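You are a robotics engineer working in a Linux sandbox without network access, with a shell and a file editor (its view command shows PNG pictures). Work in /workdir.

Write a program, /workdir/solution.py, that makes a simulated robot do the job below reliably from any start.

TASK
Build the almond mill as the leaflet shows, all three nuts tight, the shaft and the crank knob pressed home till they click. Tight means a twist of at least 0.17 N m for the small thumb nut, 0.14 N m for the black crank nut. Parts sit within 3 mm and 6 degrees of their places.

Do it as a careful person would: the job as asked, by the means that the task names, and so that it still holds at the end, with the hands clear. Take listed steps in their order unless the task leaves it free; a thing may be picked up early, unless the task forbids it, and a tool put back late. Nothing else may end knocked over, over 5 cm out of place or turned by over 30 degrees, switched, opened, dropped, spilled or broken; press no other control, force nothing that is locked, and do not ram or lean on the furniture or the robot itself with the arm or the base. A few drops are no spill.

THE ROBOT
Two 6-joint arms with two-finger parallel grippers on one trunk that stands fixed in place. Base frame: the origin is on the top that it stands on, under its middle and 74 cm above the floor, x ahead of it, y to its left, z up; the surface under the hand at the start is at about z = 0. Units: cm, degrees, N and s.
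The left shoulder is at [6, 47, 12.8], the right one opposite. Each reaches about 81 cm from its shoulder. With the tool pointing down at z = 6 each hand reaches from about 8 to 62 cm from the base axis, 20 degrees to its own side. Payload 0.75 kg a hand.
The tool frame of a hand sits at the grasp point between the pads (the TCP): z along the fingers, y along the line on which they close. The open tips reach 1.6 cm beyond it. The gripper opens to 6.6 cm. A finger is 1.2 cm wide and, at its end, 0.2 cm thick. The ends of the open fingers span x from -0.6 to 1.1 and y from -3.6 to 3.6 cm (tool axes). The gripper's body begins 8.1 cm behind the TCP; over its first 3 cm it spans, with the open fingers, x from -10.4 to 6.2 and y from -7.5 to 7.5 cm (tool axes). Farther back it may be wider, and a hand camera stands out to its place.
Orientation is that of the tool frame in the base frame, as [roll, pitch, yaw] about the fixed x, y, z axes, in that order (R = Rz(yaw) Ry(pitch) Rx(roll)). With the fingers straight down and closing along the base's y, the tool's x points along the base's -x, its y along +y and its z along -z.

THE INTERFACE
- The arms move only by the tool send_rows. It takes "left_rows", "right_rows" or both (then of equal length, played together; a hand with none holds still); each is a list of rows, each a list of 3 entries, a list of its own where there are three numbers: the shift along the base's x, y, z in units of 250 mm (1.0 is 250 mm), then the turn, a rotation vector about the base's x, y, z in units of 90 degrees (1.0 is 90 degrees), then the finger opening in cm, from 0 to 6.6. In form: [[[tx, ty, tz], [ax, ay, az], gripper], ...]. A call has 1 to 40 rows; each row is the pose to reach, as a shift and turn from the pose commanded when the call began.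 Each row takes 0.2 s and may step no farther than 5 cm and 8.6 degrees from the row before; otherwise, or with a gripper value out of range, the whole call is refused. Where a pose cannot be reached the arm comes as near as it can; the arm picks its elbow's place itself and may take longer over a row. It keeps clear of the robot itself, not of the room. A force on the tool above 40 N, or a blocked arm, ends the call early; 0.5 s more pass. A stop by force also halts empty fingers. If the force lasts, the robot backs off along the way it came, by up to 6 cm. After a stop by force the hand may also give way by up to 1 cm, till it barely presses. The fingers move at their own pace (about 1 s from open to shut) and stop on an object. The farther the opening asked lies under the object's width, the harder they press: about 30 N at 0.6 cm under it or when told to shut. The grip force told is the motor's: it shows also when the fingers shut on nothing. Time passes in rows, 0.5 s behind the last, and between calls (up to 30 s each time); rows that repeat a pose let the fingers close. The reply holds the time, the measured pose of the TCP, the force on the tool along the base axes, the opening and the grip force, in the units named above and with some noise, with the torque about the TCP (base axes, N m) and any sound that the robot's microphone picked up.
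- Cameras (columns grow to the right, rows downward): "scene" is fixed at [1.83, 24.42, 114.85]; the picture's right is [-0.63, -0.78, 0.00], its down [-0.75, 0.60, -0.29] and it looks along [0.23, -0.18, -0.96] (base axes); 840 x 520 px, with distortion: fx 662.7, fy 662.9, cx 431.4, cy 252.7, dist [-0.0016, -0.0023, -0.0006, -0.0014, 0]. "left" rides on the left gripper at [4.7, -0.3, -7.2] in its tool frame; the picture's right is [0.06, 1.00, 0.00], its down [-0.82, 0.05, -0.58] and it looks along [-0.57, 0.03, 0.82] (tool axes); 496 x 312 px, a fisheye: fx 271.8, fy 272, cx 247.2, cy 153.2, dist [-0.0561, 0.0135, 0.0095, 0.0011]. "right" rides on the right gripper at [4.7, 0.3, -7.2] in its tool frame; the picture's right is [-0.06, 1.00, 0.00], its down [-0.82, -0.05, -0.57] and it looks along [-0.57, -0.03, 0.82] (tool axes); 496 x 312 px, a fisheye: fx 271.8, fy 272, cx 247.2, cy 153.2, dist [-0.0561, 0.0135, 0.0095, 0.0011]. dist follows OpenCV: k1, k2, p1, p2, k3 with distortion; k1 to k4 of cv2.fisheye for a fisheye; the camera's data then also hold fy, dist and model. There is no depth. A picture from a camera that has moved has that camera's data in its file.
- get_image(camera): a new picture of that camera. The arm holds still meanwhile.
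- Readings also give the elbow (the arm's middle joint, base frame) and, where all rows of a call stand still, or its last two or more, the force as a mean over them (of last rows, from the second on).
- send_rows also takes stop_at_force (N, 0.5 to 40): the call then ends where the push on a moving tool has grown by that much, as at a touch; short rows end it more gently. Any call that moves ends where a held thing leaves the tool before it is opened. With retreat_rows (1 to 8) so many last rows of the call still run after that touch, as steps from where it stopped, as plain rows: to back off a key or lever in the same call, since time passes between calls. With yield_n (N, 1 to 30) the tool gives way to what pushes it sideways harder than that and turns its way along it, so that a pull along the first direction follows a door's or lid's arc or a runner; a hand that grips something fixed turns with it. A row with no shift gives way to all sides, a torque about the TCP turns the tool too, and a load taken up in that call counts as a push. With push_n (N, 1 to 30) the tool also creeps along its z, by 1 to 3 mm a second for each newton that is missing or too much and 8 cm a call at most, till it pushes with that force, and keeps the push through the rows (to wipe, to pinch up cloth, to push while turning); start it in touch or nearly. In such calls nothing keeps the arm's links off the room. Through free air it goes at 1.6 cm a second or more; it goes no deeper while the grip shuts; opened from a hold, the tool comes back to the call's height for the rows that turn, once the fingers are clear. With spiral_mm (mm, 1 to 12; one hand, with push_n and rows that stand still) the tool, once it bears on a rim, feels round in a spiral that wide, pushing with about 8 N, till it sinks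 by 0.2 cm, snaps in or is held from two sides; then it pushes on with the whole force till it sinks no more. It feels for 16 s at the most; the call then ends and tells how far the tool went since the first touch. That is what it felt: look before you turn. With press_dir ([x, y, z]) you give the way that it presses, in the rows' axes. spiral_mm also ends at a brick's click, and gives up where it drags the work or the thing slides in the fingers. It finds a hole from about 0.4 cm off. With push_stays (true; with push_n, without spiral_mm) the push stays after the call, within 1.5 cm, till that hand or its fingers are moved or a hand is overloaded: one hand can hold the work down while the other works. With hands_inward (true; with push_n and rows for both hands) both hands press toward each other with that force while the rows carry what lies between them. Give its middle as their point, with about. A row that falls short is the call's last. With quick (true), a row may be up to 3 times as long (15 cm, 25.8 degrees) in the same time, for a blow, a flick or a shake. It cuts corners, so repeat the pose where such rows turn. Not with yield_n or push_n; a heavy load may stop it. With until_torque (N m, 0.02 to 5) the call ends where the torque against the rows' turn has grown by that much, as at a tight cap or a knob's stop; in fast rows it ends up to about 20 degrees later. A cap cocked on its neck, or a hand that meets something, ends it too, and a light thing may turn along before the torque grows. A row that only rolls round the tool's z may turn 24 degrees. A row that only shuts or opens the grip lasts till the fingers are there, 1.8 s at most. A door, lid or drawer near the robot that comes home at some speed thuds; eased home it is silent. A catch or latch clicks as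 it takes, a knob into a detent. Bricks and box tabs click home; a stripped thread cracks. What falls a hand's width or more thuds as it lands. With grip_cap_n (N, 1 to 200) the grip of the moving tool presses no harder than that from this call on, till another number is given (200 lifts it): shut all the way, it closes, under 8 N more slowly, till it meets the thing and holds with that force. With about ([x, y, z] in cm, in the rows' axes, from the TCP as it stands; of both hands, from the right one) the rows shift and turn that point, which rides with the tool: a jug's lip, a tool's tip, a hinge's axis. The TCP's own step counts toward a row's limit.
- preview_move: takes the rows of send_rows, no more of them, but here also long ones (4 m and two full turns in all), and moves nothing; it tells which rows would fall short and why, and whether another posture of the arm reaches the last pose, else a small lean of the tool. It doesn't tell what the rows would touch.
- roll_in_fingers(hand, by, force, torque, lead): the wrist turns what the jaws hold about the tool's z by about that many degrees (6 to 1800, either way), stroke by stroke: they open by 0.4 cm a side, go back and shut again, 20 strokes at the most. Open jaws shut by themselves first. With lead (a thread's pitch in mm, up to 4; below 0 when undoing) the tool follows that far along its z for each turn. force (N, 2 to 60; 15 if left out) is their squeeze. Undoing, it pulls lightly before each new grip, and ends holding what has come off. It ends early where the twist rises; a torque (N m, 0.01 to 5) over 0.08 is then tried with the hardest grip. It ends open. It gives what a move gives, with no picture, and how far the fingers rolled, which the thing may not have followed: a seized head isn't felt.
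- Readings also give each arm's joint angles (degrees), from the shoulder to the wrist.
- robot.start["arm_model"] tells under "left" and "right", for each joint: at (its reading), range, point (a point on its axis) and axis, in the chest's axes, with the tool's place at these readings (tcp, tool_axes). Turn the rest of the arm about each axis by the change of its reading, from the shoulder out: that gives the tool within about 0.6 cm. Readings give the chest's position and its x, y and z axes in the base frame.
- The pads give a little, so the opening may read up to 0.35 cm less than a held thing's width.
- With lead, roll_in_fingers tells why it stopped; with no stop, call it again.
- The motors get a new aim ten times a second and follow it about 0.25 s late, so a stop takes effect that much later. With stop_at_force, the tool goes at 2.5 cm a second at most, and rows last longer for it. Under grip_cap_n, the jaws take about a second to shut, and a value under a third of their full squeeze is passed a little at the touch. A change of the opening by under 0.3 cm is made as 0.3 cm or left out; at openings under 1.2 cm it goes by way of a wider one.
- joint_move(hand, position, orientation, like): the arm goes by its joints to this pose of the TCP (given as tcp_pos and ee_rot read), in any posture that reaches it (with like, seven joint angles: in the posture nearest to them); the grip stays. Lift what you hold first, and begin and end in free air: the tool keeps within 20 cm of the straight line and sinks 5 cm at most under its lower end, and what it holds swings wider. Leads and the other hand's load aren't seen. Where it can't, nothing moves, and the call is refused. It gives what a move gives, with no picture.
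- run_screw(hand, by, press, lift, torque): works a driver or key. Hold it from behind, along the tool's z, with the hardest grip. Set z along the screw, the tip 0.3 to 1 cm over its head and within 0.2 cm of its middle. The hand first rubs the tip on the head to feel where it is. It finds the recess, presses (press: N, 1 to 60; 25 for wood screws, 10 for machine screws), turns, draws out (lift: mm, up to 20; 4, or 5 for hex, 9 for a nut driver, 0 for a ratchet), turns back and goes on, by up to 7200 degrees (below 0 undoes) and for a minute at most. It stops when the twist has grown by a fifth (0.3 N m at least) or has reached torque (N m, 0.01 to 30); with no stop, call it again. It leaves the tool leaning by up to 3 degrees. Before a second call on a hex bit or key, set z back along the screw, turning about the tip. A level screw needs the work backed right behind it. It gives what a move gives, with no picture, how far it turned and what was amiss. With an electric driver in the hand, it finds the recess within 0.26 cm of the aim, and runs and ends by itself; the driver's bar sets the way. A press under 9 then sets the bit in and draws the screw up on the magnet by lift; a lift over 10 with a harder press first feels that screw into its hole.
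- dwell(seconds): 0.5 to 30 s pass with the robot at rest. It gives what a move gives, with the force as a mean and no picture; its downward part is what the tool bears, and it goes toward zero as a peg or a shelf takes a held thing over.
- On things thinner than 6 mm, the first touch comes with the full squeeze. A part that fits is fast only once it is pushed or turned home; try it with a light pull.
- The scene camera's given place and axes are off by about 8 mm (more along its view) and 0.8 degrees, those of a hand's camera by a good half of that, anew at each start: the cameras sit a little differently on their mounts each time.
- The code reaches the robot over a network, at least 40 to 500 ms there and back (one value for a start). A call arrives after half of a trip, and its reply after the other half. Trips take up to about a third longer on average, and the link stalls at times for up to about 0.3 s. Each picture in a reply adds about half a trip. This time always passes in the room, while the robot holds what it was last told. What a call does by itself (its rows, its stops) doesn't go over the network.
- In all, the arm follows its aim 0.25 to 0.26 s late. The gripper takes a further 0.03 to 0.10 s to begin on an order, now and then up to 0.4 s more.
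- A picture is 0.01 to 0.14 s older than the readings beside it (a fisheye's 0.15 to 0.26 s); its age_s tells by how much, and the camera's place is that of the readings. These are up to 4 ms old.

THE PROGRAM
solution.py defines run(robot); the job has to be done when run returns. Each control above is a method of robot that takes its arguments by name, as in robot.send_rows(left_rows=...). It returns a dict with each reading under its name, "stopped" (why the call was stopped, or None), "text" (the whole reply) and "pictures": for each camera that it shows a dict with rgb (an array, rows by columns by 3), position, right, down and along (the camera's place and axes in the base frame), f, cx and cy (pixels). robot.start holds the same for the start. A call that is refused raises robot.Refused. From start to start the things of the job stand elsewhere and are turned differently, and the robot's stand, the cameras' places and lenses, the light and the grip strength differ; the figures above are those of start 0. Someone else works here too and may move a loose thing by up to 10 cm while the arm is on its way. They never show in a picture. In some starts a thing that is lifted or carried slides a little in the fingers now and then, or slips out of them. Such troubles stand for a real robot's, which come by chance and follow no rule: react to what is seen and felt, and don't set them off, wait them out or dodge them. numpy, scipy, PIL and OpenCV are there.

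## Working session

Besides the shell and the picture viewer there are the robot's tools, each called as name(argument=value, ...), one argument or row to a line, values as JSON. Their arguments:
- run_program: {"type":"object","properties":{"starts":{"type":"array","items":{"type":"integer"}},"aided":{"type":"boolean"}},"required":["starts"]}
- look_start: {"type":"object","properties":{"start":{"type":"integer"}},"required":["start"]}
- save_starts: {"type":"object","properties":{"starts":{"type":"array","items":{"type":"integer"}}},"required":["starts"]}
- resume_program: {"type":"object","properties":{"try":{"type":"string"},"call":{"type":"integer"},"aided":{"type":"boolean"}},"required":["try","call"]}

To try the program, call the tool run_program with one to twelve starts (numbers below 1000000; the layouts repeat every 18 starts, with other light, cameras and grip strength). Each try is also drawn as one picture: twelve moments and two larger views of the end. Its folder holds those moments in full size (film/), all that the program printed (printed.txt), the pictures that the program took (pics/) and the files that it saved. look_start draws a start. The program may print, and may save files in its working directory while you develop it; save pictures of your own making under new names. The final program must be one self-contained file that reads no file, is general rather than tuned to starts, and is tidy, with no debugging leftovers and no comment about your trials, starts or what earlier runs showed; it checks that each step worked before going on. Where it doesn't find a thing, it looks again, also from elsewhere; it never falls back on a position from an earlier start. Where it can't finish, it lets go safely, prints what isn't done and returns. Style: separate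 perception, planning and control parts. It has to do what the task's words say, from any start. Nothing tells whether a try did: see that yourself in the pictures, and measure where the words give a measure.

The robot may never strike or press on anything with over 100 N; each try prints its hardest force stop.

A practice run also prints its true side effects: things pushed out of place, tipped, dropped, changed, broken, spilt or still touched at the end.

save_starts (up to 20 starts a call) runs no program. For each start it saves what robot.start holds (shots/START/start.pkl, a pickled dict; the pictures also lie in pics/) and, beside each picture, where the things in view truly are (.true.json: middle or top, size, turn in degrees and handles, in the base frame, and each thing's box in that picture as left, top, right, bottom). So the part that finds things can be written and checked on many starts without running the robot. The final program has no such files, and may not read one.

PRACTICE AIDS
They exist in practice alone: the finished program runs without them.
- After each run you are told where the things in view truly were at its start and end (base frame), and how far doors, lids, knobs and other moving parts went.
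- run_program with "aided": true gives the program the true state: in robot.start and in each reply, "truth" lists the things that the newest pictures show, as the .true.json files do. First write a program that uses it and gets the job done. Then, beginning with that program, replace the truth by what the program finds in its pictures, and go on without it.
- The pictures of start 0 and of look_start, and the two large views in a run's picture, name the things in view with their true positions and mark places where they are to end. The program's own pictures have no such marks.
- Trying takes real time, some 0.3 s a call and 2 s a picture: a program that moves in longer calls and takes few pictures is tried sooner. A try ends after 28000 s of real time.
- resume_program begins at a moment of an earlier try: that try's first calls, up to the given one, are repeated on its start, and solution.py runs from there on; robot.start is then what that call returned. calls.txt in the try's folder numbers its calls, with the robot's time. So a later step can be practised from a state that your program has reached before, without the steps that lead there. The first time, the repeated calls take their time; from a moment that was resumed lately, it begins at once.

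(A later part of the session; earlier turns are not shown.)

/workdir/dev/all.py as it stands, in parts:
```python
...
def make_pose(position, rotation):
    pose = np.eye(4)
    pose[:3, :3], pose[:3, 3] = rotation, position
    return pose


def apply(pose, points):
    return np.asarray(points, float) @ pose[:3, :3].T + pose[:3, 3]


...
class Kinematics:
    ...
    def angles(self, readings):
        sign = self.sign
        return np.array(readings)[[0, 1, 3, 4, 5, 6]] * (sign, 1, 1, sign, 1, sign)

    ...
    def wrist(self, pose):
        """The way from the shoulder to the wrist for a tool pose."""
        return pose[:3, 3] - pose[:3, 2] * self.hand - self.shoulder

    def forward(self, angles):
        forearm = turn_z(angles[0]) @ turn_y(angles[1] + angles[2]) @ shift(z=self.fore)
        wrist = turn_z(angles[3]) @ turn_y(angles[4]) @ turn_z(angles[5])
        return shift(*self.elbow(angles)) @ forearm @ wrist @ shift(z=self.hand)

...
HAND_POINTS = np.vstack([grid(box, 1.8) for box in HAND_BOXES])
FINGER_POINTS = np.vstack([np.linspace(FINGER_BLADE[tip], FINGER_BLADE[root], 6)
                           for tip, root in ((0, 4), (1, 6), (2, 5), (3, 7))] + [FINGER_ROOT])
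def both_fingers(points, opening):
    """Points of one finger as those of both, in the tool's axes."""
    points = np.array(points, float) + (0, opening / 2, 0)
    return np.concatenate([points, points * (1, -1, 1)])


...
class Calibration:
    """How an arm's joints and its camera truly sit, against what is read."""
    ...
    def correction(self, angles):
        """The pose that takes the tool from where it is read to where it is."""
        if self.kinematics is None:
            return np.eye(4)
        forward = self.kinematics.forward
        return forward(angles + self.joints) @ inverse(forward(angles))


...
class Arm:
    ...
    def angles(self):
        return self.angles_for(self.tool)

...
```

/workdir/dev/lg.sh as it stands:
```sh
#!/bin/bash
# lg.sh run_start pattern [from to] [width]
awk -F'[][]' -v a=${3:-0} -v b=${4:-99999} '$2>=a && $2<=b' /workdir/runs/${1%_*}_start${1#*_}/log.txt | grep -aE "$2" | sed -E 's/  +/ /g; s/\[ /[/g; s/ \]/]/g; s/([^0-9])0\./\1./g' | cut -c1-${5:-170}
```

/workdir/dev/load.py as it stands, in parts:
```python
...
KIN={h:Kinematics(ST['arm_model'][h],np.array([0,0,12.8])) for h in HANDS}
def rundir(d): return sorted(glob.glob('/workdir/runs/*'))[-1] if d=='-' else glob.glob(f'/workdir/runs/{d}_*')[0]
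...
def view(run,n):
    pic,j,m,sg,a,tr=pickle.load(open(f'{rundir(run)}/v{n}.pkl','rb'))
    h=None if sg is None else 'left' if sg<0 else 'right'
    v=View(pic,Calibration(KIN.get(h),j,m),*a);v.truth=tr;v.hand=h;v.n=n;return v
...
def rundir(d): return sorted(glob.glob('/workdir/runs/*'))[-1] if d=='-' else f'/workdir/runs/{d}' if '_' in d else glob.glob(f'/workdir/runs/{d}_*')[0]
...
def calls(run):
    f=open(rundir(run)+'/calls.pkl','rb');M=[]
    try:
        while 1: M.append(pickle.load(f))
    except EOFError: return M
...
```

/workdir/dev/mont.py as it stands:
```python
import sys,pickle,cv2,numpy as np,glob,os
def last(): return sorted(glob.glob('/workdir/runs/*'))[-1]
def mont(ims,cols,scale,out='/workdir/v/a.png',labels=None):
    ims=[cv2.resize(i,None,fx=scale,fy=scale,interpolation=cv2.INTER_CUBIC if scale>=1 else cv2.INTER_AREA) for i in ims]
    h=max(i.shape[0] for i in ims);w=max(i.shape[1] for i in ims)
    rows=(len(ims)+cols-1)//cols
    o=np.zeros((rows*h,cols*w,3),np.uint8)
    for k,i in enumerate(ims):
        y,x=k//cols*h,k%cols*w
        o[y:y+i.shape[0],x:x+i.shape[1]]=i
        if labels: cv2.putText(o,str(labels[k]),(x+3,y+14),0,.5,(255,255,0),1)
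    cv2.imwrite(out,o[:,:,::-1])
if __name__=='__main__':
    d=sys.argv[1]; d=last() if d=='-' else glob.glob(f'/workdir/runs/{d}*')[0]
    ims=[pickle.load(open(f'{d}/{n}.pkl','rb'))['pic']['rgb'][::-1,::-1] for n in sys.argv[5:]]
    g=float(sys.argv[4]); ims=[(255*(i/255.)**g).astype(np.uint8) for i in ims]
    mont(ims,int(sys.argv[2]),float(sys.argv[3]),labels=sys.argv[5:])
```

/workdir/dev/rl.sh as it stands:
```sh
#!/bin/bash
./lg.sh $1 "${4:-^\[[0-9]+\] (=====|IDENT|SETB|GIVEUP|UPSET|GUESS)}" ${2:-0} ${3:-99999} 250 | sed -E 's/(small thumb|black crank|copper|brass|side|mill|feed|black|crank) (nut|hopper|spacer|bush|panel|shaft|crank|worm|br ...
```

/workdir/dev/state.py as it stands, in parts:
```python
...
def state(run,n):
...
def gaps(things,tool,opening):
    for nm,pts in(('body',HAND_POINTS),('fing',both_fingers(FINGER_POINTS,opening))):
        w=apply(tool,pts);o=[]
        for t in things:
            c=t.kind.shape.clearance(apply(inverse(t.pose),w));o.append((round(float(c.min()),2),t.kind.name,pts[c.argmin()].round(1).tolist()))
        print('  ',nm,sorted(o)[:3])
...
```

```bash
cd /workdir/dev; ./rl.sh 036_65 | cut -c1-150 | head -60; echo; ./rl.sh 036_69 | cut -c1-150 | head -70
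```

```text
[45] = panel att 0>0 left cost .3 tilt 0 spot False
[74] IDENT panel 3 0:.72 90:.35 90:.39 [40.6 26.1 2.9] tilt 1.8 ([40.6,26.4,2.9] 0)
[74] = panel att 0>0 left cost .3 tilt 0 spot False
[113] = panel att 0>0 left cost .6 tilt 0 spot False
[142] IDENT panel 3 0:.36 90:.40 90:.66 [43.9 26.2 1.8] tilt 89.0 ([43.9,26.6,1.8] 90)
[142] = panel att 0>0 left cost .6 tilt 0 spot False
[186] = panel att 90>90 left cost 4.6 tilt -45 spot [30. 26.]
[211] IDENT panel 3 0:.51 90:.43 90:.64 [42.7 26.0 1.7] tilt 90.0 ([42.7,26.4,1.8] 90)
[211] = panel att 90>90 left cost 5.5 tilt -40 spot [30. 26.]
[239] IDENT panel 3 0:.21 90:.64 90:.29 [29.9 25.9 4.7] tilt 89.6 ([29.9,26.3,4.7] 90)
[239] = panel att 90>90 left cost .1 tilt 0 spot [30. 26.]
[268] IDENT panel 3 0:.31 90:.65 90:.23 [30.0 26.0 4.7] tilt 89.5 ([29.9,26.3,4.7] 90)
[268] = panel att 90>0 left cost 2.9 tilt -45 spot [14. 4.]
[298] IDENT panel 3 0:.69 90:.41 90:.27 [14.1 3.9 2.4] tilt .3 ([14.0,4.3,2.5] 0)
[298] = panel att 0>0 left cost .3 tilt 0 spot False
[337] = green deck plate att 0>0 left cost .2 tilt 0 spot False
[373] = shaft att 0>0 left cost 5.4 tilt 33 spot False
[403] IDENT shaft 3 0:.39 90:.20 [47.6 -3.6 6.0] tilt .2 None
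[407] GUESSES shaft 46.1 -5.6 .68 [35.6 -8.6] .54 [32.1 -6.9] .48 [26.6 3.7] .47 [36.3 -23.3] None
[413] IDENT shaft 3 0:.16 90:.37 [35.6 -7.3 .38] tilt 89.8 None
[419] IDENT shaft 3 0:.15 90:.26 [31.1 -5.7 .4] tilt 90.2 None
[424] GUESSES shaft 52 0 .65 [46.5 -10.0] .63 [47.3 -11.4] .60 [36.0 -6.6] .43 [48.4 7.8] None
[432] IDENT shaft 3 0:.11 90:.18 [45.4 -10.2 .38] tilt 89.8 None
[438] IDENT shaft 3 0:.10 90:.18 [48.9 -12.8 .4] tilt 90.0 None
[444] IDENT shaft 3 0:.18 90:.39 [35.5 -8.0 .4] tilt 90.1 None
[449] GUESSES shaft 32 0 .92 [47.3 11.9] .47 [34.2 -12.9] .47 [31.6 -6.6] .46 [39.6 19.2] None
[455] IDENT shaft 3 0:.20 90:.19 [48.2 13.3 5.5] tilt .9 None
[455] = shaft att 0>0 left cost 5.5 tilt 33 spot False

[45] = panel att 0>0 left cost .3 tilt 0 spot False
[74] IDENT panel 3 0:.64 90:.28 90:.64 [42.3 28.1 2.4] tilt 62.3 ([42.3,28.5,2.5] 64)
[74] = panel att 0>0 left cost .3 tilt 0 spot False
[119] = panel att 0>0 left cost 4.2 tilt 0 spot False
[149] IDENT panel 3 0:.43 90:.32 90:.58 [42.6 28.1 1.6] tilt 87.3 ([42.7,28.6,1.8] 90)
[149] = panel att 90>90 left cost 3.0 tilt 0 spot [44. 40.]
[179] IDENT panel 3 0:.29 90:.29 90:.68 [44.1 40.0 .31] tilt 91.5 ([44.1,40.5,.4] 90)
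[179] = panel att 90>90 left cost 3.1 tilt 45 spot [44. 40.]
[209] IDENT panel 3 0:.33 90:.56 90:.31 [43.8 40.0 4.7] tilt 90.4 ([44.0,40.3,4.7] 90)
[209] = panel att 90>0 left cost 3.2 tilt 45 spot [44. 40.]
[242] IDENT panel 3 0:.65 90:.26 90:.26 [43.9 40.1 2.1] tilt .2 ([43.8,40.5,2.5] 180)
[242] = panel att 0>0 left cost .6 tilt 0 spot False
[283] = panel att 90>90 left cost 8.3 tilt 0 spot [44. 38.]
[285] SETBACK the panel lost
[294] IDENT panel 3 0:.33 90:.36 90:.53 [44.7 27.1 .69] tilt 95.4 ([51.4,28.1,1.3] 112)
[294] = panel att 90>90 left cost 4.3 tilt -7 spot [44. 38.]
[301] SETBACK something is in the hand's way
[304] = panel att 90>90 left cost 4.3 tilt 0 spot [44. 38.]
[310] SETBACK something is in the hand's way
[313] = panel att 90>90 left cost 4.9 tilt 0 spot [44. 38.]
[319] SETBACK something is in the hand's way
[322] = panel att 90>90 left cost 4.5 tilt 0 spot [44. 38.]
[328] SETBACK something is in the hand's way
[331] = panel att 90>90 left cost 11.1 tilt 40 spot [44. 38.]
[339] SETBACK something is in the hand's way
[342] GIVEUP something is in the hand's way
[342] = green deck plate att 0>0 left cost .5 tilt 0 spot False
[377] = shaft att 0>0 left cost 5.4 tilt 33 spot False
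[407] IDENT shaft 3 0:.18 90:.22 [49.3 -2.6 .39] tilt 90.0 None
[411] GUESSES shaft 45.5 -3.9 .62 [42.1 -12.1] .48 [49.2 8.3] .47 [44.9 -10.2] .44 [43.5 1.5] None
[417] IDENT shaft 3 0:.20 90:.43 [43.0 -11.4 .43] tilt 89.9 None
[422] GUESSES shaft 52 0 .57 [45.4 -10.2] .53 [40.3 -6.2] .48 [47.6 11.5] .35 [48.1 7.2] None
[429] IDENT shaft 3 0:.17 90:.47 [46.8 -9.6 .58] tilt 89.8 None
[435] IDENT shaft 3 0:.21 90:.26 [41.5 -6.8 .37] tilt 90.0 None
[435] = shaft att 90>90 right cost 2.6 tilt 33 spot [14. 18.]
[465] IDENT shaft 3 0:.16 90:.49 [14.3 19.1 .48] tilt 89.8 ([14.5,19.5,.4] 90)
[469] GUESSES shaft 14.0 18.0 .67 [14.4 19.0] .42 [14.6 14.2] .40 [19.5 9.1] .39 [18.5 13.5] ([14.5,19.5,.4] 90)
[475] IDENT shaft 3 0:.17 90:.44 [14.4 19.1 .42] tilt 89.7 ([14.5,19.5,.4] 90)
[475] = shaft att 90>90 left cost .3 tilt 0 spot [44. 44.]
[504] IDENT shaft 3 0:.18 90:.41 [44.1 44.1 .48] tilt 90.0 ([44.1,44.4,.4] 90)
[508] GUESSES shaft 44.0 44.0 .56 [44.2 44.0] .53 [36.4 37.4] .50 [31.4 28.8] .48 [36.0 26.8] ([44.1,44.4,.4] 90)
[514] IDENT shaft 3 0:.21 90:.25 [37.9 36.5 .39] tilt 89.9 ([44.1,44.4,.4] 90)
[520] IDENT shaft 3 0:.14 90:.30 [30.0 28.4 .44] tilt 90.0 ([44.1,44.4,.4] 90)
[524] GUESSES shaft 52 42 .64 [44.4 30.1] .63 [44.2 43.8] .51 [42.7 34.2] .50 [44.3 21.7] ([44.1,44.4,.4] 90)
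[530] IDENT shaft 3 0:.20 90:.31 [44.0 29.5 .41] tilt 90.3 ([44.1,44.4,.4] 90)
[536] IDENT shaft 3 0:.11 90:.23 [41.2 34.4 .37] tilt 90.1 ([44.1,44.4,.4] 90)
[542] IDENT shaft 3 0:.18 90:.35 [44.7 23.0 .39] tilt 90.0 ([44.1,44.4,.4] 90)
[542] = shaft att 90>0 left cost 3.2 tilt 45 spot False
```

```bash
cd /workdir/dev; for s in 60 62 66 68; do echo "-- $s"; ./rl.sh 036_$s | grep -E "way|GIVEUP|stopped|short" | cut -c1-110; done; ./rl.sh 036_68 | grep -i spacer | cut -c1-140 | head -24
```

```text
-- 60
[278] SETBACK the left arm fell short of a pose
-- 62
-- 66
-- 68
[228] SETBACK something is in the hand's way
[236] SETBACK something is in the hand's way
[245] SETBACK something is in the hand's way
[255] SETBACK something is in the hand's way
[155] UPSET spacer 90.0
[174] SETBACK the spacer lost
[184] IDENT spacer 3 0:.29 90:.72 [24. -4.1 1.0] tilt 90.4 ([24.6,-4.3,1.0] 90)
[184] = spacer att 90>90 right cost .3 tilt 0 spot [26. -2.]
[211] IDENT spacer 3 0:.18 90:.33 [27.5 -1.0 1.0] tilt 90.0 ([29.5,.4,1.0] 90)
[215] GUESSES spacer 26.0 -2.0 .85 [28.8 .56] .54 [28.8 -1.4] .52 [28.7 .72] .24 [16.9 16.1] ([29.5,.4,1.0] 90)
[222] IDENT spacer 3 0:.29 90:.70 [28.8 .58 1.1] tilt 89.8 ([29.5,.4,1.0] 90)
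[222] = spacer att 90>0 right cost 3.7 tilt 50 spot [28. -2.]
[231] = spacer att 90>0 right cost 4.6 tilt 50 spot [28. -2.]
[239] = spacer att 90>0 right cost 5.6 tilt 50 spot [28. -2.]
[248] = spacer att 90>0 right cost 6.7 tilt 50 spot [28. -2.]
[258] = spacer att 90>90 right cost .2 tilt 0 spot [28. -2.]
[285] IDENT spacer 3 0:.24 90:.71 [27.7 -1.9 1.0] tilt 89.7 ([28.3,-2.1,1.0] 90)
[285] = spacer att 90>90 right cost .4 tilt 0 spot [28. -2.]
[316] IDENT spacer 3 0:.27 90:.70 [28.2 -1.8 1.0] tilt 89.8 ([28.8,-2.0,1.0] 90)
[316] = spacer att 90>90 right cost .4 tilt 0 spot [28. -2.]
[345] IDENT spacer 3 0:.26 90:.70 [28.1 -1.9 1.0] tilt 89.7 ([28.8,-2.2,1.0] 90)
[345] = spacer att 90>90 right cost .4 tilt 0 spot [28. -2.]
[375] IDENT spacer 3 0:.26 90:.70 [28.1 -1.8 1.0] tilt 89.8 ([28.8,-2.1,1.0] 90)
[375] = spacer att 90>90 right cost .4 tilt 0 spot [28. -2.]
[404] IDENT spacer 3 0:.26 90:.71 [28.0 -1.8 1.0] tilt 90.1 ([28.7,-2.0,1.0] 90)
[404] = spacer att 90>0 right cost 4.2 tilt -40 spot [26. 2.]
[434] IDENT spacer 3 0:.71 90:.37 [26.0 2.2 .51] tilt .1 ([26.7,2.0,.4] 180)
```

```bash
cd /workdir/dev; ./lg.sh 036_68 '.' 222 237 150; ./lg.sh 036_69 '.' 295 302 150
```

```text
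[222] IDENT copper spacer 3 0:.29 90:.70 [28.87 .58 1.14] yaw -46.9 tilt 89.8 ([29.5, .4, 1.0], -140.0, 90)
[222] ===== copper spacer att 90>0 right cost 3.7 tilt 50 spot [28. -2.]
[223] . send l 25 t 582.1 [34.64, 41.53, 26.28] F [5.6, -1.2, 3.4] Tz -.09 w 6.56 .1
[224] . send r 18 t 586.5 [32.43, -1.86, 5.24] F [.9, 1.1, 2.7] Tz .06 w 6.6 .0
[225] SEEN copper spacer 1 sup .67 100 [.08 -.15 -.] [28.95 .43 1.14] yaw -48.0 tilt .2 ([29.5, .4, 1.0], -140.0, 90)
[226] . send r 13 t 590.2 [30.38, -.9, 3.87] F [1.1, 1.4, 3.0] Tz .06 w 6.6 .1
[227] . send r 1 t 591.1 [30.02, -.5, 3.76] F [-7.2, -6.3, 2.2] Tz .1 w 3.8 .0
[228] . send r 3 t 592.5 [30.06, -.32, 3.36] F [.0, -1.4, 8.4] Tz .18 w 3.84 .7
[228] go 1.35 lag .61 bear 6.0 miss [-.1 .09 -.14] err [. . . .]
[228] SETBACK something is in the hand's way
[229] . send r 2 t 593.8 [30.05, -.32, 3.07] F [-3.0, -2.1, 5.8] Tz -.04 w 5.04 .0
[230] . send r 7 t 595.9 [30.19, -.28, 6.64] F [-.4, .1, -4.3] Tz -.06 w 5.04 .1
[231] . join r 0 {'position': [30.59429257381648, .022339540306452577, 8.98980730554389], 'orientation': [-174.97171166167348, 48.55871981122124, -44.
[231] ===== copper spacer att 90>0 right cost 4.6 tilt 50 spot [28. -2.]
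[232] . send r 12 t 600.6 [32.91, -2.11, 5.31] F [.3, .9, 2.6] Tz .02 w 6.6 .1
[233] SEEN copper spacer 1 sup .67 99 [.01 -.03 -.] [28.96 .41 1.14] yaw -48.6 tilt .2 ([29.5, .4, 1.0], -140.0, 90)
[234] . send r 14 t 604.5 [30.44, -.94, 3.75] F [.7, -.4, 2.5] Tz .03 w 6.6 .0
[235] . send r 1 t 605.9 [30.09, -.53, 3.75] F [-4.7, -5.5, 1.5] Tz .01 w 3.8 .1
[236] . send r 3 t 607.2 [29.97, -.43, 3.05] F [3.3, 2.1, 6.4] Tz .06 w 3.8 .6
[236] go 1.35 lag .31 bear 4.8 miss [-.11 -.03 -.39] err [. . . .]
[236] SETBACK something is in the hand's way
[237] . send r 2 t 608.5 [30.0, -.43, 2.96] F [-1.0, .5, 4.5] Tz -.1 w 5.0 .0
[295] . send l 10 t 695.3 [45.69, 27.53, 5.08] F [-1.0, 1.7, 1.0] Tz -.06 w 6.59 .1
[296] SEEN side panel 1 sup .43 172 [-.06 .09 -.01] [44.66 27.24 .69] yaw 177.7 tilt 5.4 ([51.4, 28.1, 1.3], -91.0, 112)
[297] . send l 17 t 700.2 [45.27, 27.24, 5.2] F [1.4, .6, 2.7] Tz -.06 w 6.59 .1
[298] . send l 1 t 701.2 [45.12, 27.37, 4.63] F [.1, -1.5, 3.6] Tz .11 w 6.59 .1
[299] . send l 3 t 702.7 [45.18, 27.35, 3.5] F [1.3, -.5, 2.8] Tz -.04 w 6.59 .1
[299] go 1.35 lag .05 bear .5 miss [.04 .04 -.09] err [. . . .]
[300] . send l 3 t 704.2 [45.08, 27.39, 3.29] F [2.4, .0, 9.8] Tz -.08 w 6.57 .1
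[300] go .90 lag .29 bear 7.5 miss [.14 .02 -.1] err [.02 .02 -.05 .03]
[301] . send l 3 t 705.8 [45.09, 27.37, 3.28] F [-4.3, 2.0, 15.7] Tz -.16 w 6.54 .2
[301] go .45 lag .73 bear 11.9 miss [.13 .04 -.3] err [.02 .02 -.05 .03]
[301] SETBACK something is in the hand's way
[302] . send l 2 t 707.0 [45.09, 27.37, 3.28] F [-4.5, 2.6, 14.6] Tz -.2 w 6.54 .1
```

```bash
cd /workdir/dev; cat state.py; cat load.py | head -50; ls ../runs/036_start68/ | grep state; ./lg.sh 036_68 'thing ' 0 60 100
```

```text
from load import *
def state(run,n):
    fs=sorted(glob.glob(rundir(run)+'/state_*.pkl'),key=lambda f:int(f.split('_')[-1][:-4]))
    f=[f for f in fs if int(f.split('_')[-1][:-4])<=n][-1];d=pickle.load(open(f,'rb'))
    things=[];parts={}
    for nm,p,ft,m,lo,hi in d['things']:
        t=Thing(KINDS.get(nm) or Kind(nm,SILVER,Shape(block(lo[0],hi[0],lo[1],hi[1],lo[2],hi[2]))),p,ft);things.append(t)
        if m: parts[t.kind]=t
    P=Planner(KIN,things);c=P.clutter=Clutter.__new__(Clutter);c.heights=d['clutter']
    return P,things,parts,d
def gaps(things,tool,opening):
    for nm,pts in(('body',HAND_POINTS),('fing',both_fingers(FINGER_POINTS,opening))):
        w=apply(tool,pts);o=[]
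        for t in things:
            c=t.kind.shape.clearance(apply(inverse(t.pose),w));o.append((round(float(c.min()),2),t.kind.name,pts[c.argmin()].round(1).tolist()))
        print('  ',nm,sorted(o)[:3])
if __name__=='__main__':
  for a in sys.argv[1:]:
    run,n=a.split(':');n=int(n);P,things,parts,d=state(run,n);v=view(run,n);print(a,v.hand,v.tool[:3,3],v.angles);gaps(things,v.tool,v.opening)
import os
os.environ.setdefault('OMP_NUM_THREADS','1')
import glob,pickle,sys,time,json
exec(compile(''.join(open(f).read() for f in sorted(glob.glob('/workdir/dev/src/*.py'))),'/workdir/dev/all.py','exec'))
open('/workdir/dev/all.py','w').write(''.join(open(f).read() for f in sorted(glob.glob('/workdir/dev/src/*.py'))))
from mont import mont
np.set_printoptions(precision=2,suppress=True,linewidth=170)
ST=pickle.load(open('/workdir/shots/0/start.pkl','rb'))
KIN={h:Kinematics(ST['arm_model'][h],np.array([0,0,12.8])) for h in HANDS}
def rundir(d): return sorted(glob.glob('/workdir/runs/*'))[-1] if d=='-' else glob.glob(f'/workdir/runs/{d}_*')[0]
def oldview(run,name,cal=None):
    d=pickle.load(open(f'{rundir(run)}/{name}.pkl','rb'));h=d['cam']
    if h=='scene': return View(d['pic'],Calibration())
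    q=KIN[h].angles(d[h+'_joint angles'])
    v=View(d['pic'],cal[h] if cal else Calibration(KIN[h]),q,make_pose(d[h+'_tcp_pos'],KIN[h].forward(q)[:3,:3]),d[h+'_gripper_width']);v.hand=h;v.name=name
    return v
def overlay(v,items,z=3,crop=None,gamma=.6,others=(),pad=12,size=None,draw=True):
    im=(255*(v.rgb/255.)**gamma).astype(np.uint8);P=[]
    for sh,T in items: P.append(outline(v,sh,T,[o for o in list(items)+list(others) if o[1] is not T],spacing=3).pixels)
    x0=y0=0
    if crop is not None:
        a=v.project(apply(items[crop][1],items[crop][0].hull));c=(a.min(0)+a.max(0))/2;r=min((a.max(0)-a.min(0)).max()/2+pad,156)
        x0,y0=np.clip(c-r,0,v.size-2*r).astype(int);im=im[y0:y0+int(2*r),x0:x0+int(2*r)]
        if size: z=size/im.shape[0]
    im=cv2.resize(im,None,fx=z,fy=z,interpolation=cv2.INTER_CUBIC)
    for p,col in zip(P if draw else [],itertools.cycle([(255,0,0),(0,255,255),(255,0,255),(0,0,255)])):
        for u in p: cv2.circle(im,tuple(np.rint(((u-(x0,y0)+.5)*z-.5)*8).astype(int).tolist()),5,col,-1,cv2.LINE_AA,3)
    return im[::-1,::-1] if v.fisheye else im
def view(run,n):
    pic,j,m,sg,a,tr=pickle.load(open(f'{rundir(run)}/v{n}.pkl','rb'))
    h=None if sg is None else 'left' if sg<0 else 'right'
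    v=View(pic,Calibration(KIN.get(h),j,m),*a);v.truth=tr;v.hand=h;v.n=n;return v
def views(run): return [view(run,n) for n in sorted(int(os.path.basename(f)[1:-4]) for f in glob.glob(rundir(run)+'/v*.pkl'))]
def rundir(d): return sorted(glob.glob('/workdir/runs/*'))[-1] if d=='-' else f'/workdir/runs/{d}' if '_' in d else glob.glob(f'/workdir/runs/{d}_*')[0]
KINDS={k.name:k for k in list(globals().values())[::-1] if isinstance(k,Kind)}
KINDS.update({k.name+'#%d'%i:k for i,k in enumerate(FALLEN)})
def true_pose(t):
    k=KINDS[t['name']];return upright(t['centre'],t['yaw'])@shift(*-(np.array((0,-.8,2.35)) if k is DRAWER else k.shape.middle))
def truths(V):
    D={(t['name'],tuple(t['centre'])):t for v in V for t in v.truth if t['name'] in KINDS};out=[]
    for t in D.values():
        P=true_pose(t);k=KINDS[t['name']];P[2,3]=.4 if k in(PANEL,SHAFT) else 0;out.append(Thing(k,P))
    return out
def survey(run):
    V=views(run);cal={h:Calibration(KIN[h],*c) for h,c in pickle.load(open(rundir(run)+'/cal.pkl','rb')).items()}
    for v in V:
        if v.hand: v.calibrate(cal[v.hand])
    return V,cal
def dots(im,u,col=(255,0,0),z=1,r=1):
    im=np.ascontiguousarray(im)
state_00_102.pkl
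state_00_139.pkl
state_00_177.pkl
state_00_45.pkl
state_00_455.pkl
state_00_520.pkl
state_00_563.pkl
state_00_600.pkl
state_00_66.pkl
[40] thing robot's mast [. . 30.] yaw .0 tilt .0
[40] thing arm's stand [6.01 46.98 9.] yaw .0 tilt .0
[40] thing arm's stand [6.01 -47.02 9.] yaw .0 tilt .0
[40] thing leaflet [59.58 9.23 10.89] yaw -89.4 tilt 60.0
[40] thing mill base [41.78 10.68 4.58] yaw -97.9 tilt .1
[40] thing green deck plate [40.9 40.74 1.01] yaw 90.1 tilt .0
[40] thing meal drawer [27.12 25.92 2.33] yaw -95.9 tilt .0
[40] thing panel rack [43.93 26.74 .61] yaw 90.1 tilt .0
[40] thing side panel [47.93 26.75 2.81] yaw 90.1 tilt .0
[40] thing side panel [43.93 26.74 2.81] yaw 90.1 tilt .0
[40] thing side panel [39.93 26.73 2.81] yaw 90.1 tilt .0
[40] thing copper hopper [42.18 -13.38 2.43] yaw -.0 tilt .0
[40] thing shaft holder [47.01 -3.2 1.3] yaw .0 tilt .0
[40] thing mill shaft [47. -3.2 6.15] yaw .0 tilt .0
[40] thing peg rest [28.56 -10.3 .58] yaw .0 tilt .0
[40] thing small thumb nut [16.8 26.26 .74] yaw -.0 tilt .0
[40] thing small thumb nut [36.47 52.35 .73] yaw -.0 tilt .0
[40] thing cone burr [12.74 -4.02 1.04] yaw .0 tilt .0
[40] thing ring burr [10.64 1.68 1.1] yaw -.0 tilt .0
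[40] thing feed worm [19.9 1.43 1.14] yaw .0 tilt .0
[40] thing black bridge [12.27 15.02 .68] yaw 92.4 tilt .0
[40] thing brass bush [18.41 -4.87 .74] yaw -.0 tilt .0
[40] thing mill crank [13.38 -19.8 1.13] yaw -39.1 tilt .0
[40] thing copper spacer [24.11 -7.67 .42] yaw -.0 tilt .0
[40] thing black crank nut [25.51 6.89 .69] yaw -.0 tilt .0
[40] thing crank knob [18.45 14.59 1.78] yaw -.0 tilt .0
```

```bash
cd /workdir/dev; cat > t.py <<'E'
from state import *
run='036_start68'
P,things,parts,d=state(run,225)
v=view(run,225)
f=open(rundir(run)+'/calls.pkl','rb');C={}
try:
    while 1:
        c=pickle.load(f);C[c[0]]=c
except EOFError: pass
pic,j,m,sg,a,tr=pickle.load(open(f'{rundir(run)}/v225.pkl','rb'))
cal=Calibration(KIN['right'],j,m)
for n in (227,228,229,236,245,255):
    r=C[n][3];q=KIN['right'].angles(r['right_joint angles']);T=cal.correction(q)@make_pose(r['right_tcp_pos'],KIN['right'].forward(q)[:3,:3])
    print(n,T[:3,3],q, 'lowest body %.2f fing %.2f'%(apply(T,HAND_POINTS)[:,2].min(),apply(T,both_fingers(FINGER_POINTS,3.8))[:,2].min()),'wrist',KIN['right'].wrist(T)+KIN['right'].shoulder);
    if n==228: gaps(things,T,3.8)
print([(t['name'],t['centre']) for t in v.truth])
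E
python3 t.py
```

```text
227 [29.68 -0.48  4.3 ] [  46.2   38.3   82.9   54.    66.4 -113.6] lowest body 4.05 fing 2.64 wrist [ 39.89 -11.75  17.24]
228 [29.73 -0.29  3.9 ] [  46.2   39.1   82.6   54.6   66.2 -113.8] lowest body 3.58 fing 2.24 wrist [ 39.98 -11.65  16.74]
   body [(2.6, 'copper hopper', [6.2, 0.0, -9.0]), (4.54, 'mill shaft', [2.3, -7.5, -11.3]), (5.79, 'peg rest', [6.2, 1.2, -6.9])]
   fing [(3.43, 'mill base', [1.1, -2.6, 0.4]), (3.87, 'copper spacer', [0.8, 2.1, 1.6]), (4.07, 'peg rest', [2.6, 4.5, -4.4])]
229 [29.72 -0.29  3.61] [  46.2   39.4   82.6   54.6   66.1 -113.8] lowest body 3.30 fing 1.94 wrist [ 39.98 -11.62  16.47]
236 [29.64 -0.4   3.59] [  46.2   39.    83.5   55.3   65.5 -113.8] lowest body 3.22 fing 1.91 wrist [ 39.83 -11.89  16.36]
245 [29.59 -0.12  3.58] [  46.5   38.4   84.9   56.5   63.5 -113.9] lowest body 3.19 fing 1.91 wrist [ 39.39 -11.98  16.31]
255 [29.58 -0.15  3.01] [  46.3   39.1   85.1   57.3   63.4 -115.7] lowest body 2.55 fing 1.36 wrist [ 39.46 -12.1   15.61]
[('mill base', [42.4, 10.4, 4.5]), ('side panel', [40.6, 26.5, 2.9]), ('side panel', [44.6, 26.5, 2.9]), ('side panel', [48.6, 26.5, 2.9]), ('meal drawer', [27.8, 25.7, 2.4]), ('green deck plate', [41.6, 40.5, 1.1]), ('cone burr', [13.3, -4.2, 1.1]), ('ring burr', [19.1, 3.2, 1.1]), ('feed worm', [29.1, -2.1, 1.1]), ('copper hopper', [42.7, -13.6, 2.4]), ('black bridge', [12.9, 14.9, 0.7]), ('brass bush', [19.0, -5.0, 0.8]), ('mill crank', [17.0, -21.4, 1.1]), ('copper spacer', [29.5, 0.4, 1.0]), ('small thumb nut', [17.5, 26.1, 0.8]), ('small thumb nut', [37.2, 52.2, 0.8])]
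```

```bash
cd /workdir/runs; grep -aho "heard: [a-z, ]*" 03[0-4]_*/log.txt | sort | uniq -c; grep -al "heard.*pop" 0*/log.txt; grep -a "TRACK" 0[23]*/log.txt | awk '{for(i=1;i<=NF;i++) if($i=="sup" && $(i+1)<0.52) print}' | cut -c1-170 | head -20; grep -a "SETBACK" 03[04]_*/log.txt 028*/log.txt | grep -a "not where" | cut -c1-100 | head -30
```

```text
      3 heard: pop
     22 heard: snap
      1 heard: snap stops so far
      1 heard: thud stopped in row 
030_start27/log.txt
030_start31/log.txt
030_start33/log.txt
028_start19/log.txt:[882] TRACK green deck plate sup 0.43 449 [-0.01 -0.04  0.01] [ 0.01 -0.04 -0.05] [27.98 13.14  7.73] yaw -74.0 tilt 0.5 ([27.8, 12.8, 7.7], 105.0, 0)
028_start19/log.txt:[882] TRACK green deck plate sup 0.43 449 [-0.01 -0.04  0.01] [ 0.01 -0.04 -0.05] [27.98 13.14  7.73] yaw -74.0 tilt 0.5 ([27.8, 12.8, 7.7], 105.0, 0)
028_start19/log.txt:[896] TRACK green deck plate sup 0.44 458 [ 0.06 -0.05 -0.04] [ 0.06 -0.02  0.03] [28.05 13.13  7.68] yaw -73.9 tilt 0.5 ([27.8, 12.8, 7.7], 105.0, 0)
028_start19/log.txt:[896] TRACK green deck plate sup 0.44 458 [ 0.06 -0.05 -0.04] [ 0.06 -0.02  0.03] [28.05 13.13  7.68] yaw -73.9 tilt 0.5 ([27.8, 12.8, 7.7], 105.0, 0)
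028_start19/log.txt:[1065] TRACK green deck plate sup 0.33 243 [ 0.42  0.12 -0.3 ] [-0.02 -0.01  2.29] [28.29 13.2   7.46] yaw -71.9 tilt 12.3 ([27.8, 12.8, 7.7], 105.0, 
028_start19/log.txt:[1065] TRACK green deck plate sup 0.33 278 [0.73 0.2  0.19] [-0.   -0.01  0.  ] [28.6  13.28  7.94] yaw -74.5 tilt 12.3 ([27.8, 12.8, 7.7], 105.0, 0)
028_start19/log.txt:[1089] TRACK green deck plate sup 0.35 253 [0.36 0.11 0.  ] [-0.   -0.01  1.14] [28.23 13.19  7.76] yaw -73.2 tilt 12.3 ([27.8, 12.8, 7.7], 105.0, 0)
028_start19/log.txt:[1089] TRACK green deck plate sup 0.31 275 [0.76 0.21 0.17] [-0.04  0.02  0.07] [28.63 13.29  7.93] yaw -74.4 tilt 12.3 ([27.8, 12.8, 7.7], 105.0, 0)
030_start27/log.txt:[1429] TRACK green deck plate sup 0.49 53 [0.04 0.04 0.  ] [-0.    0.    0.01] [30.71  6.69  7.69] yaw -86.9 tilt 0.1 ([31.4, 6.4, 7.7], 93.0, 0)
030_start27/log.txt:[1429] TRACK green deck plate sup 0.49 53 [ 0.04  0.04 -0.01] [-0.    0.    0.01] [30.71  6.69  7.68] yaw -86.9 tilt 0.1 ([31.4, 6.4, 7.7], 93.0, 0)
030_start26/log.txt:[698] SETBACK the cone burr is not where it should be
030_start27/log.txt:[873] SETBACK the copper hopper is not where it should be
030_start27/log.txt:[1121] SETBACK the copper spacer is not where it should be
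030_start28/log.txt:[874] SETBACK the copper hopper is not where it should be
030_start29/log.txt:[451] SETBACK the small thumb nut is not where it should be
030_start30/log.txt:[1155] SETBACK the copper spacer is not where it should be
030_start31/log.txt:[957] SETBACK the copper hopper is not where it should be
030_start31/log.txt:[1117] SETBACK the brass bush is not where it should be
030_start33/log.txt:[816] SETBACK the copper hopper is not where it should be
030_start33/log.txt:[1066] SETBACK the copper spacer is not where it should be
030_start33/log.txt:[1090] SETBACK the copper spacer is not where it should be
030_start33/log.txt:[1114] SETBACK the copper spacer is not where it should be
030_start33/log.txt:[1138] SETBACK the copper spacer is not where it should be
030_start34/log.txt:[421] SETBACK the small thumb nut is not where it should be
030_start34/log.txt:[1033] SETBACK the mill crank is not where it should be
034_start39/log.txt:[259] SETBACK the small thumb nut is not where it should be
034_start43/log.txt:[1304] SETBACK the black crank nut is not where it should be
034_start43/log.txt:[1319] SETBACK the black crank nut is not where it should be
034_start43/log.txt:[1329] SETBACK the black crank nut is not where it should be
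034_start43/log.txt:[1339] SETBACK the black crank nut is not where it should be
034_start44/log.txt:[676] SETBACK the cone burr is not where it should be
034_start50/log.txt:[955] SETBACK the brass bush is not where it should be
034_start50/log.txt:[1024] SETBACK the brass bush is not where it should be
028_start18/log.txt:[483] SETBACK the small thumb nut is not where it should be
028_start19/log.txt:[242] SETBACK the small thumb nut is not where it should be
028_start19/log.txt:[819] SETBACK the copper hopper is not where it should be
028_start19/log.txt:[843] SETBACK the copper hopper is not where it should be
028_start19/log.txt:[1052] SETBACK the mill crank is not where it should be
028_start19/log.txt:[1076] SETBACK the mill crank is not where it should be
028_start19/log.txt:[1100] SETBACK the mill crank is not where it should be
```

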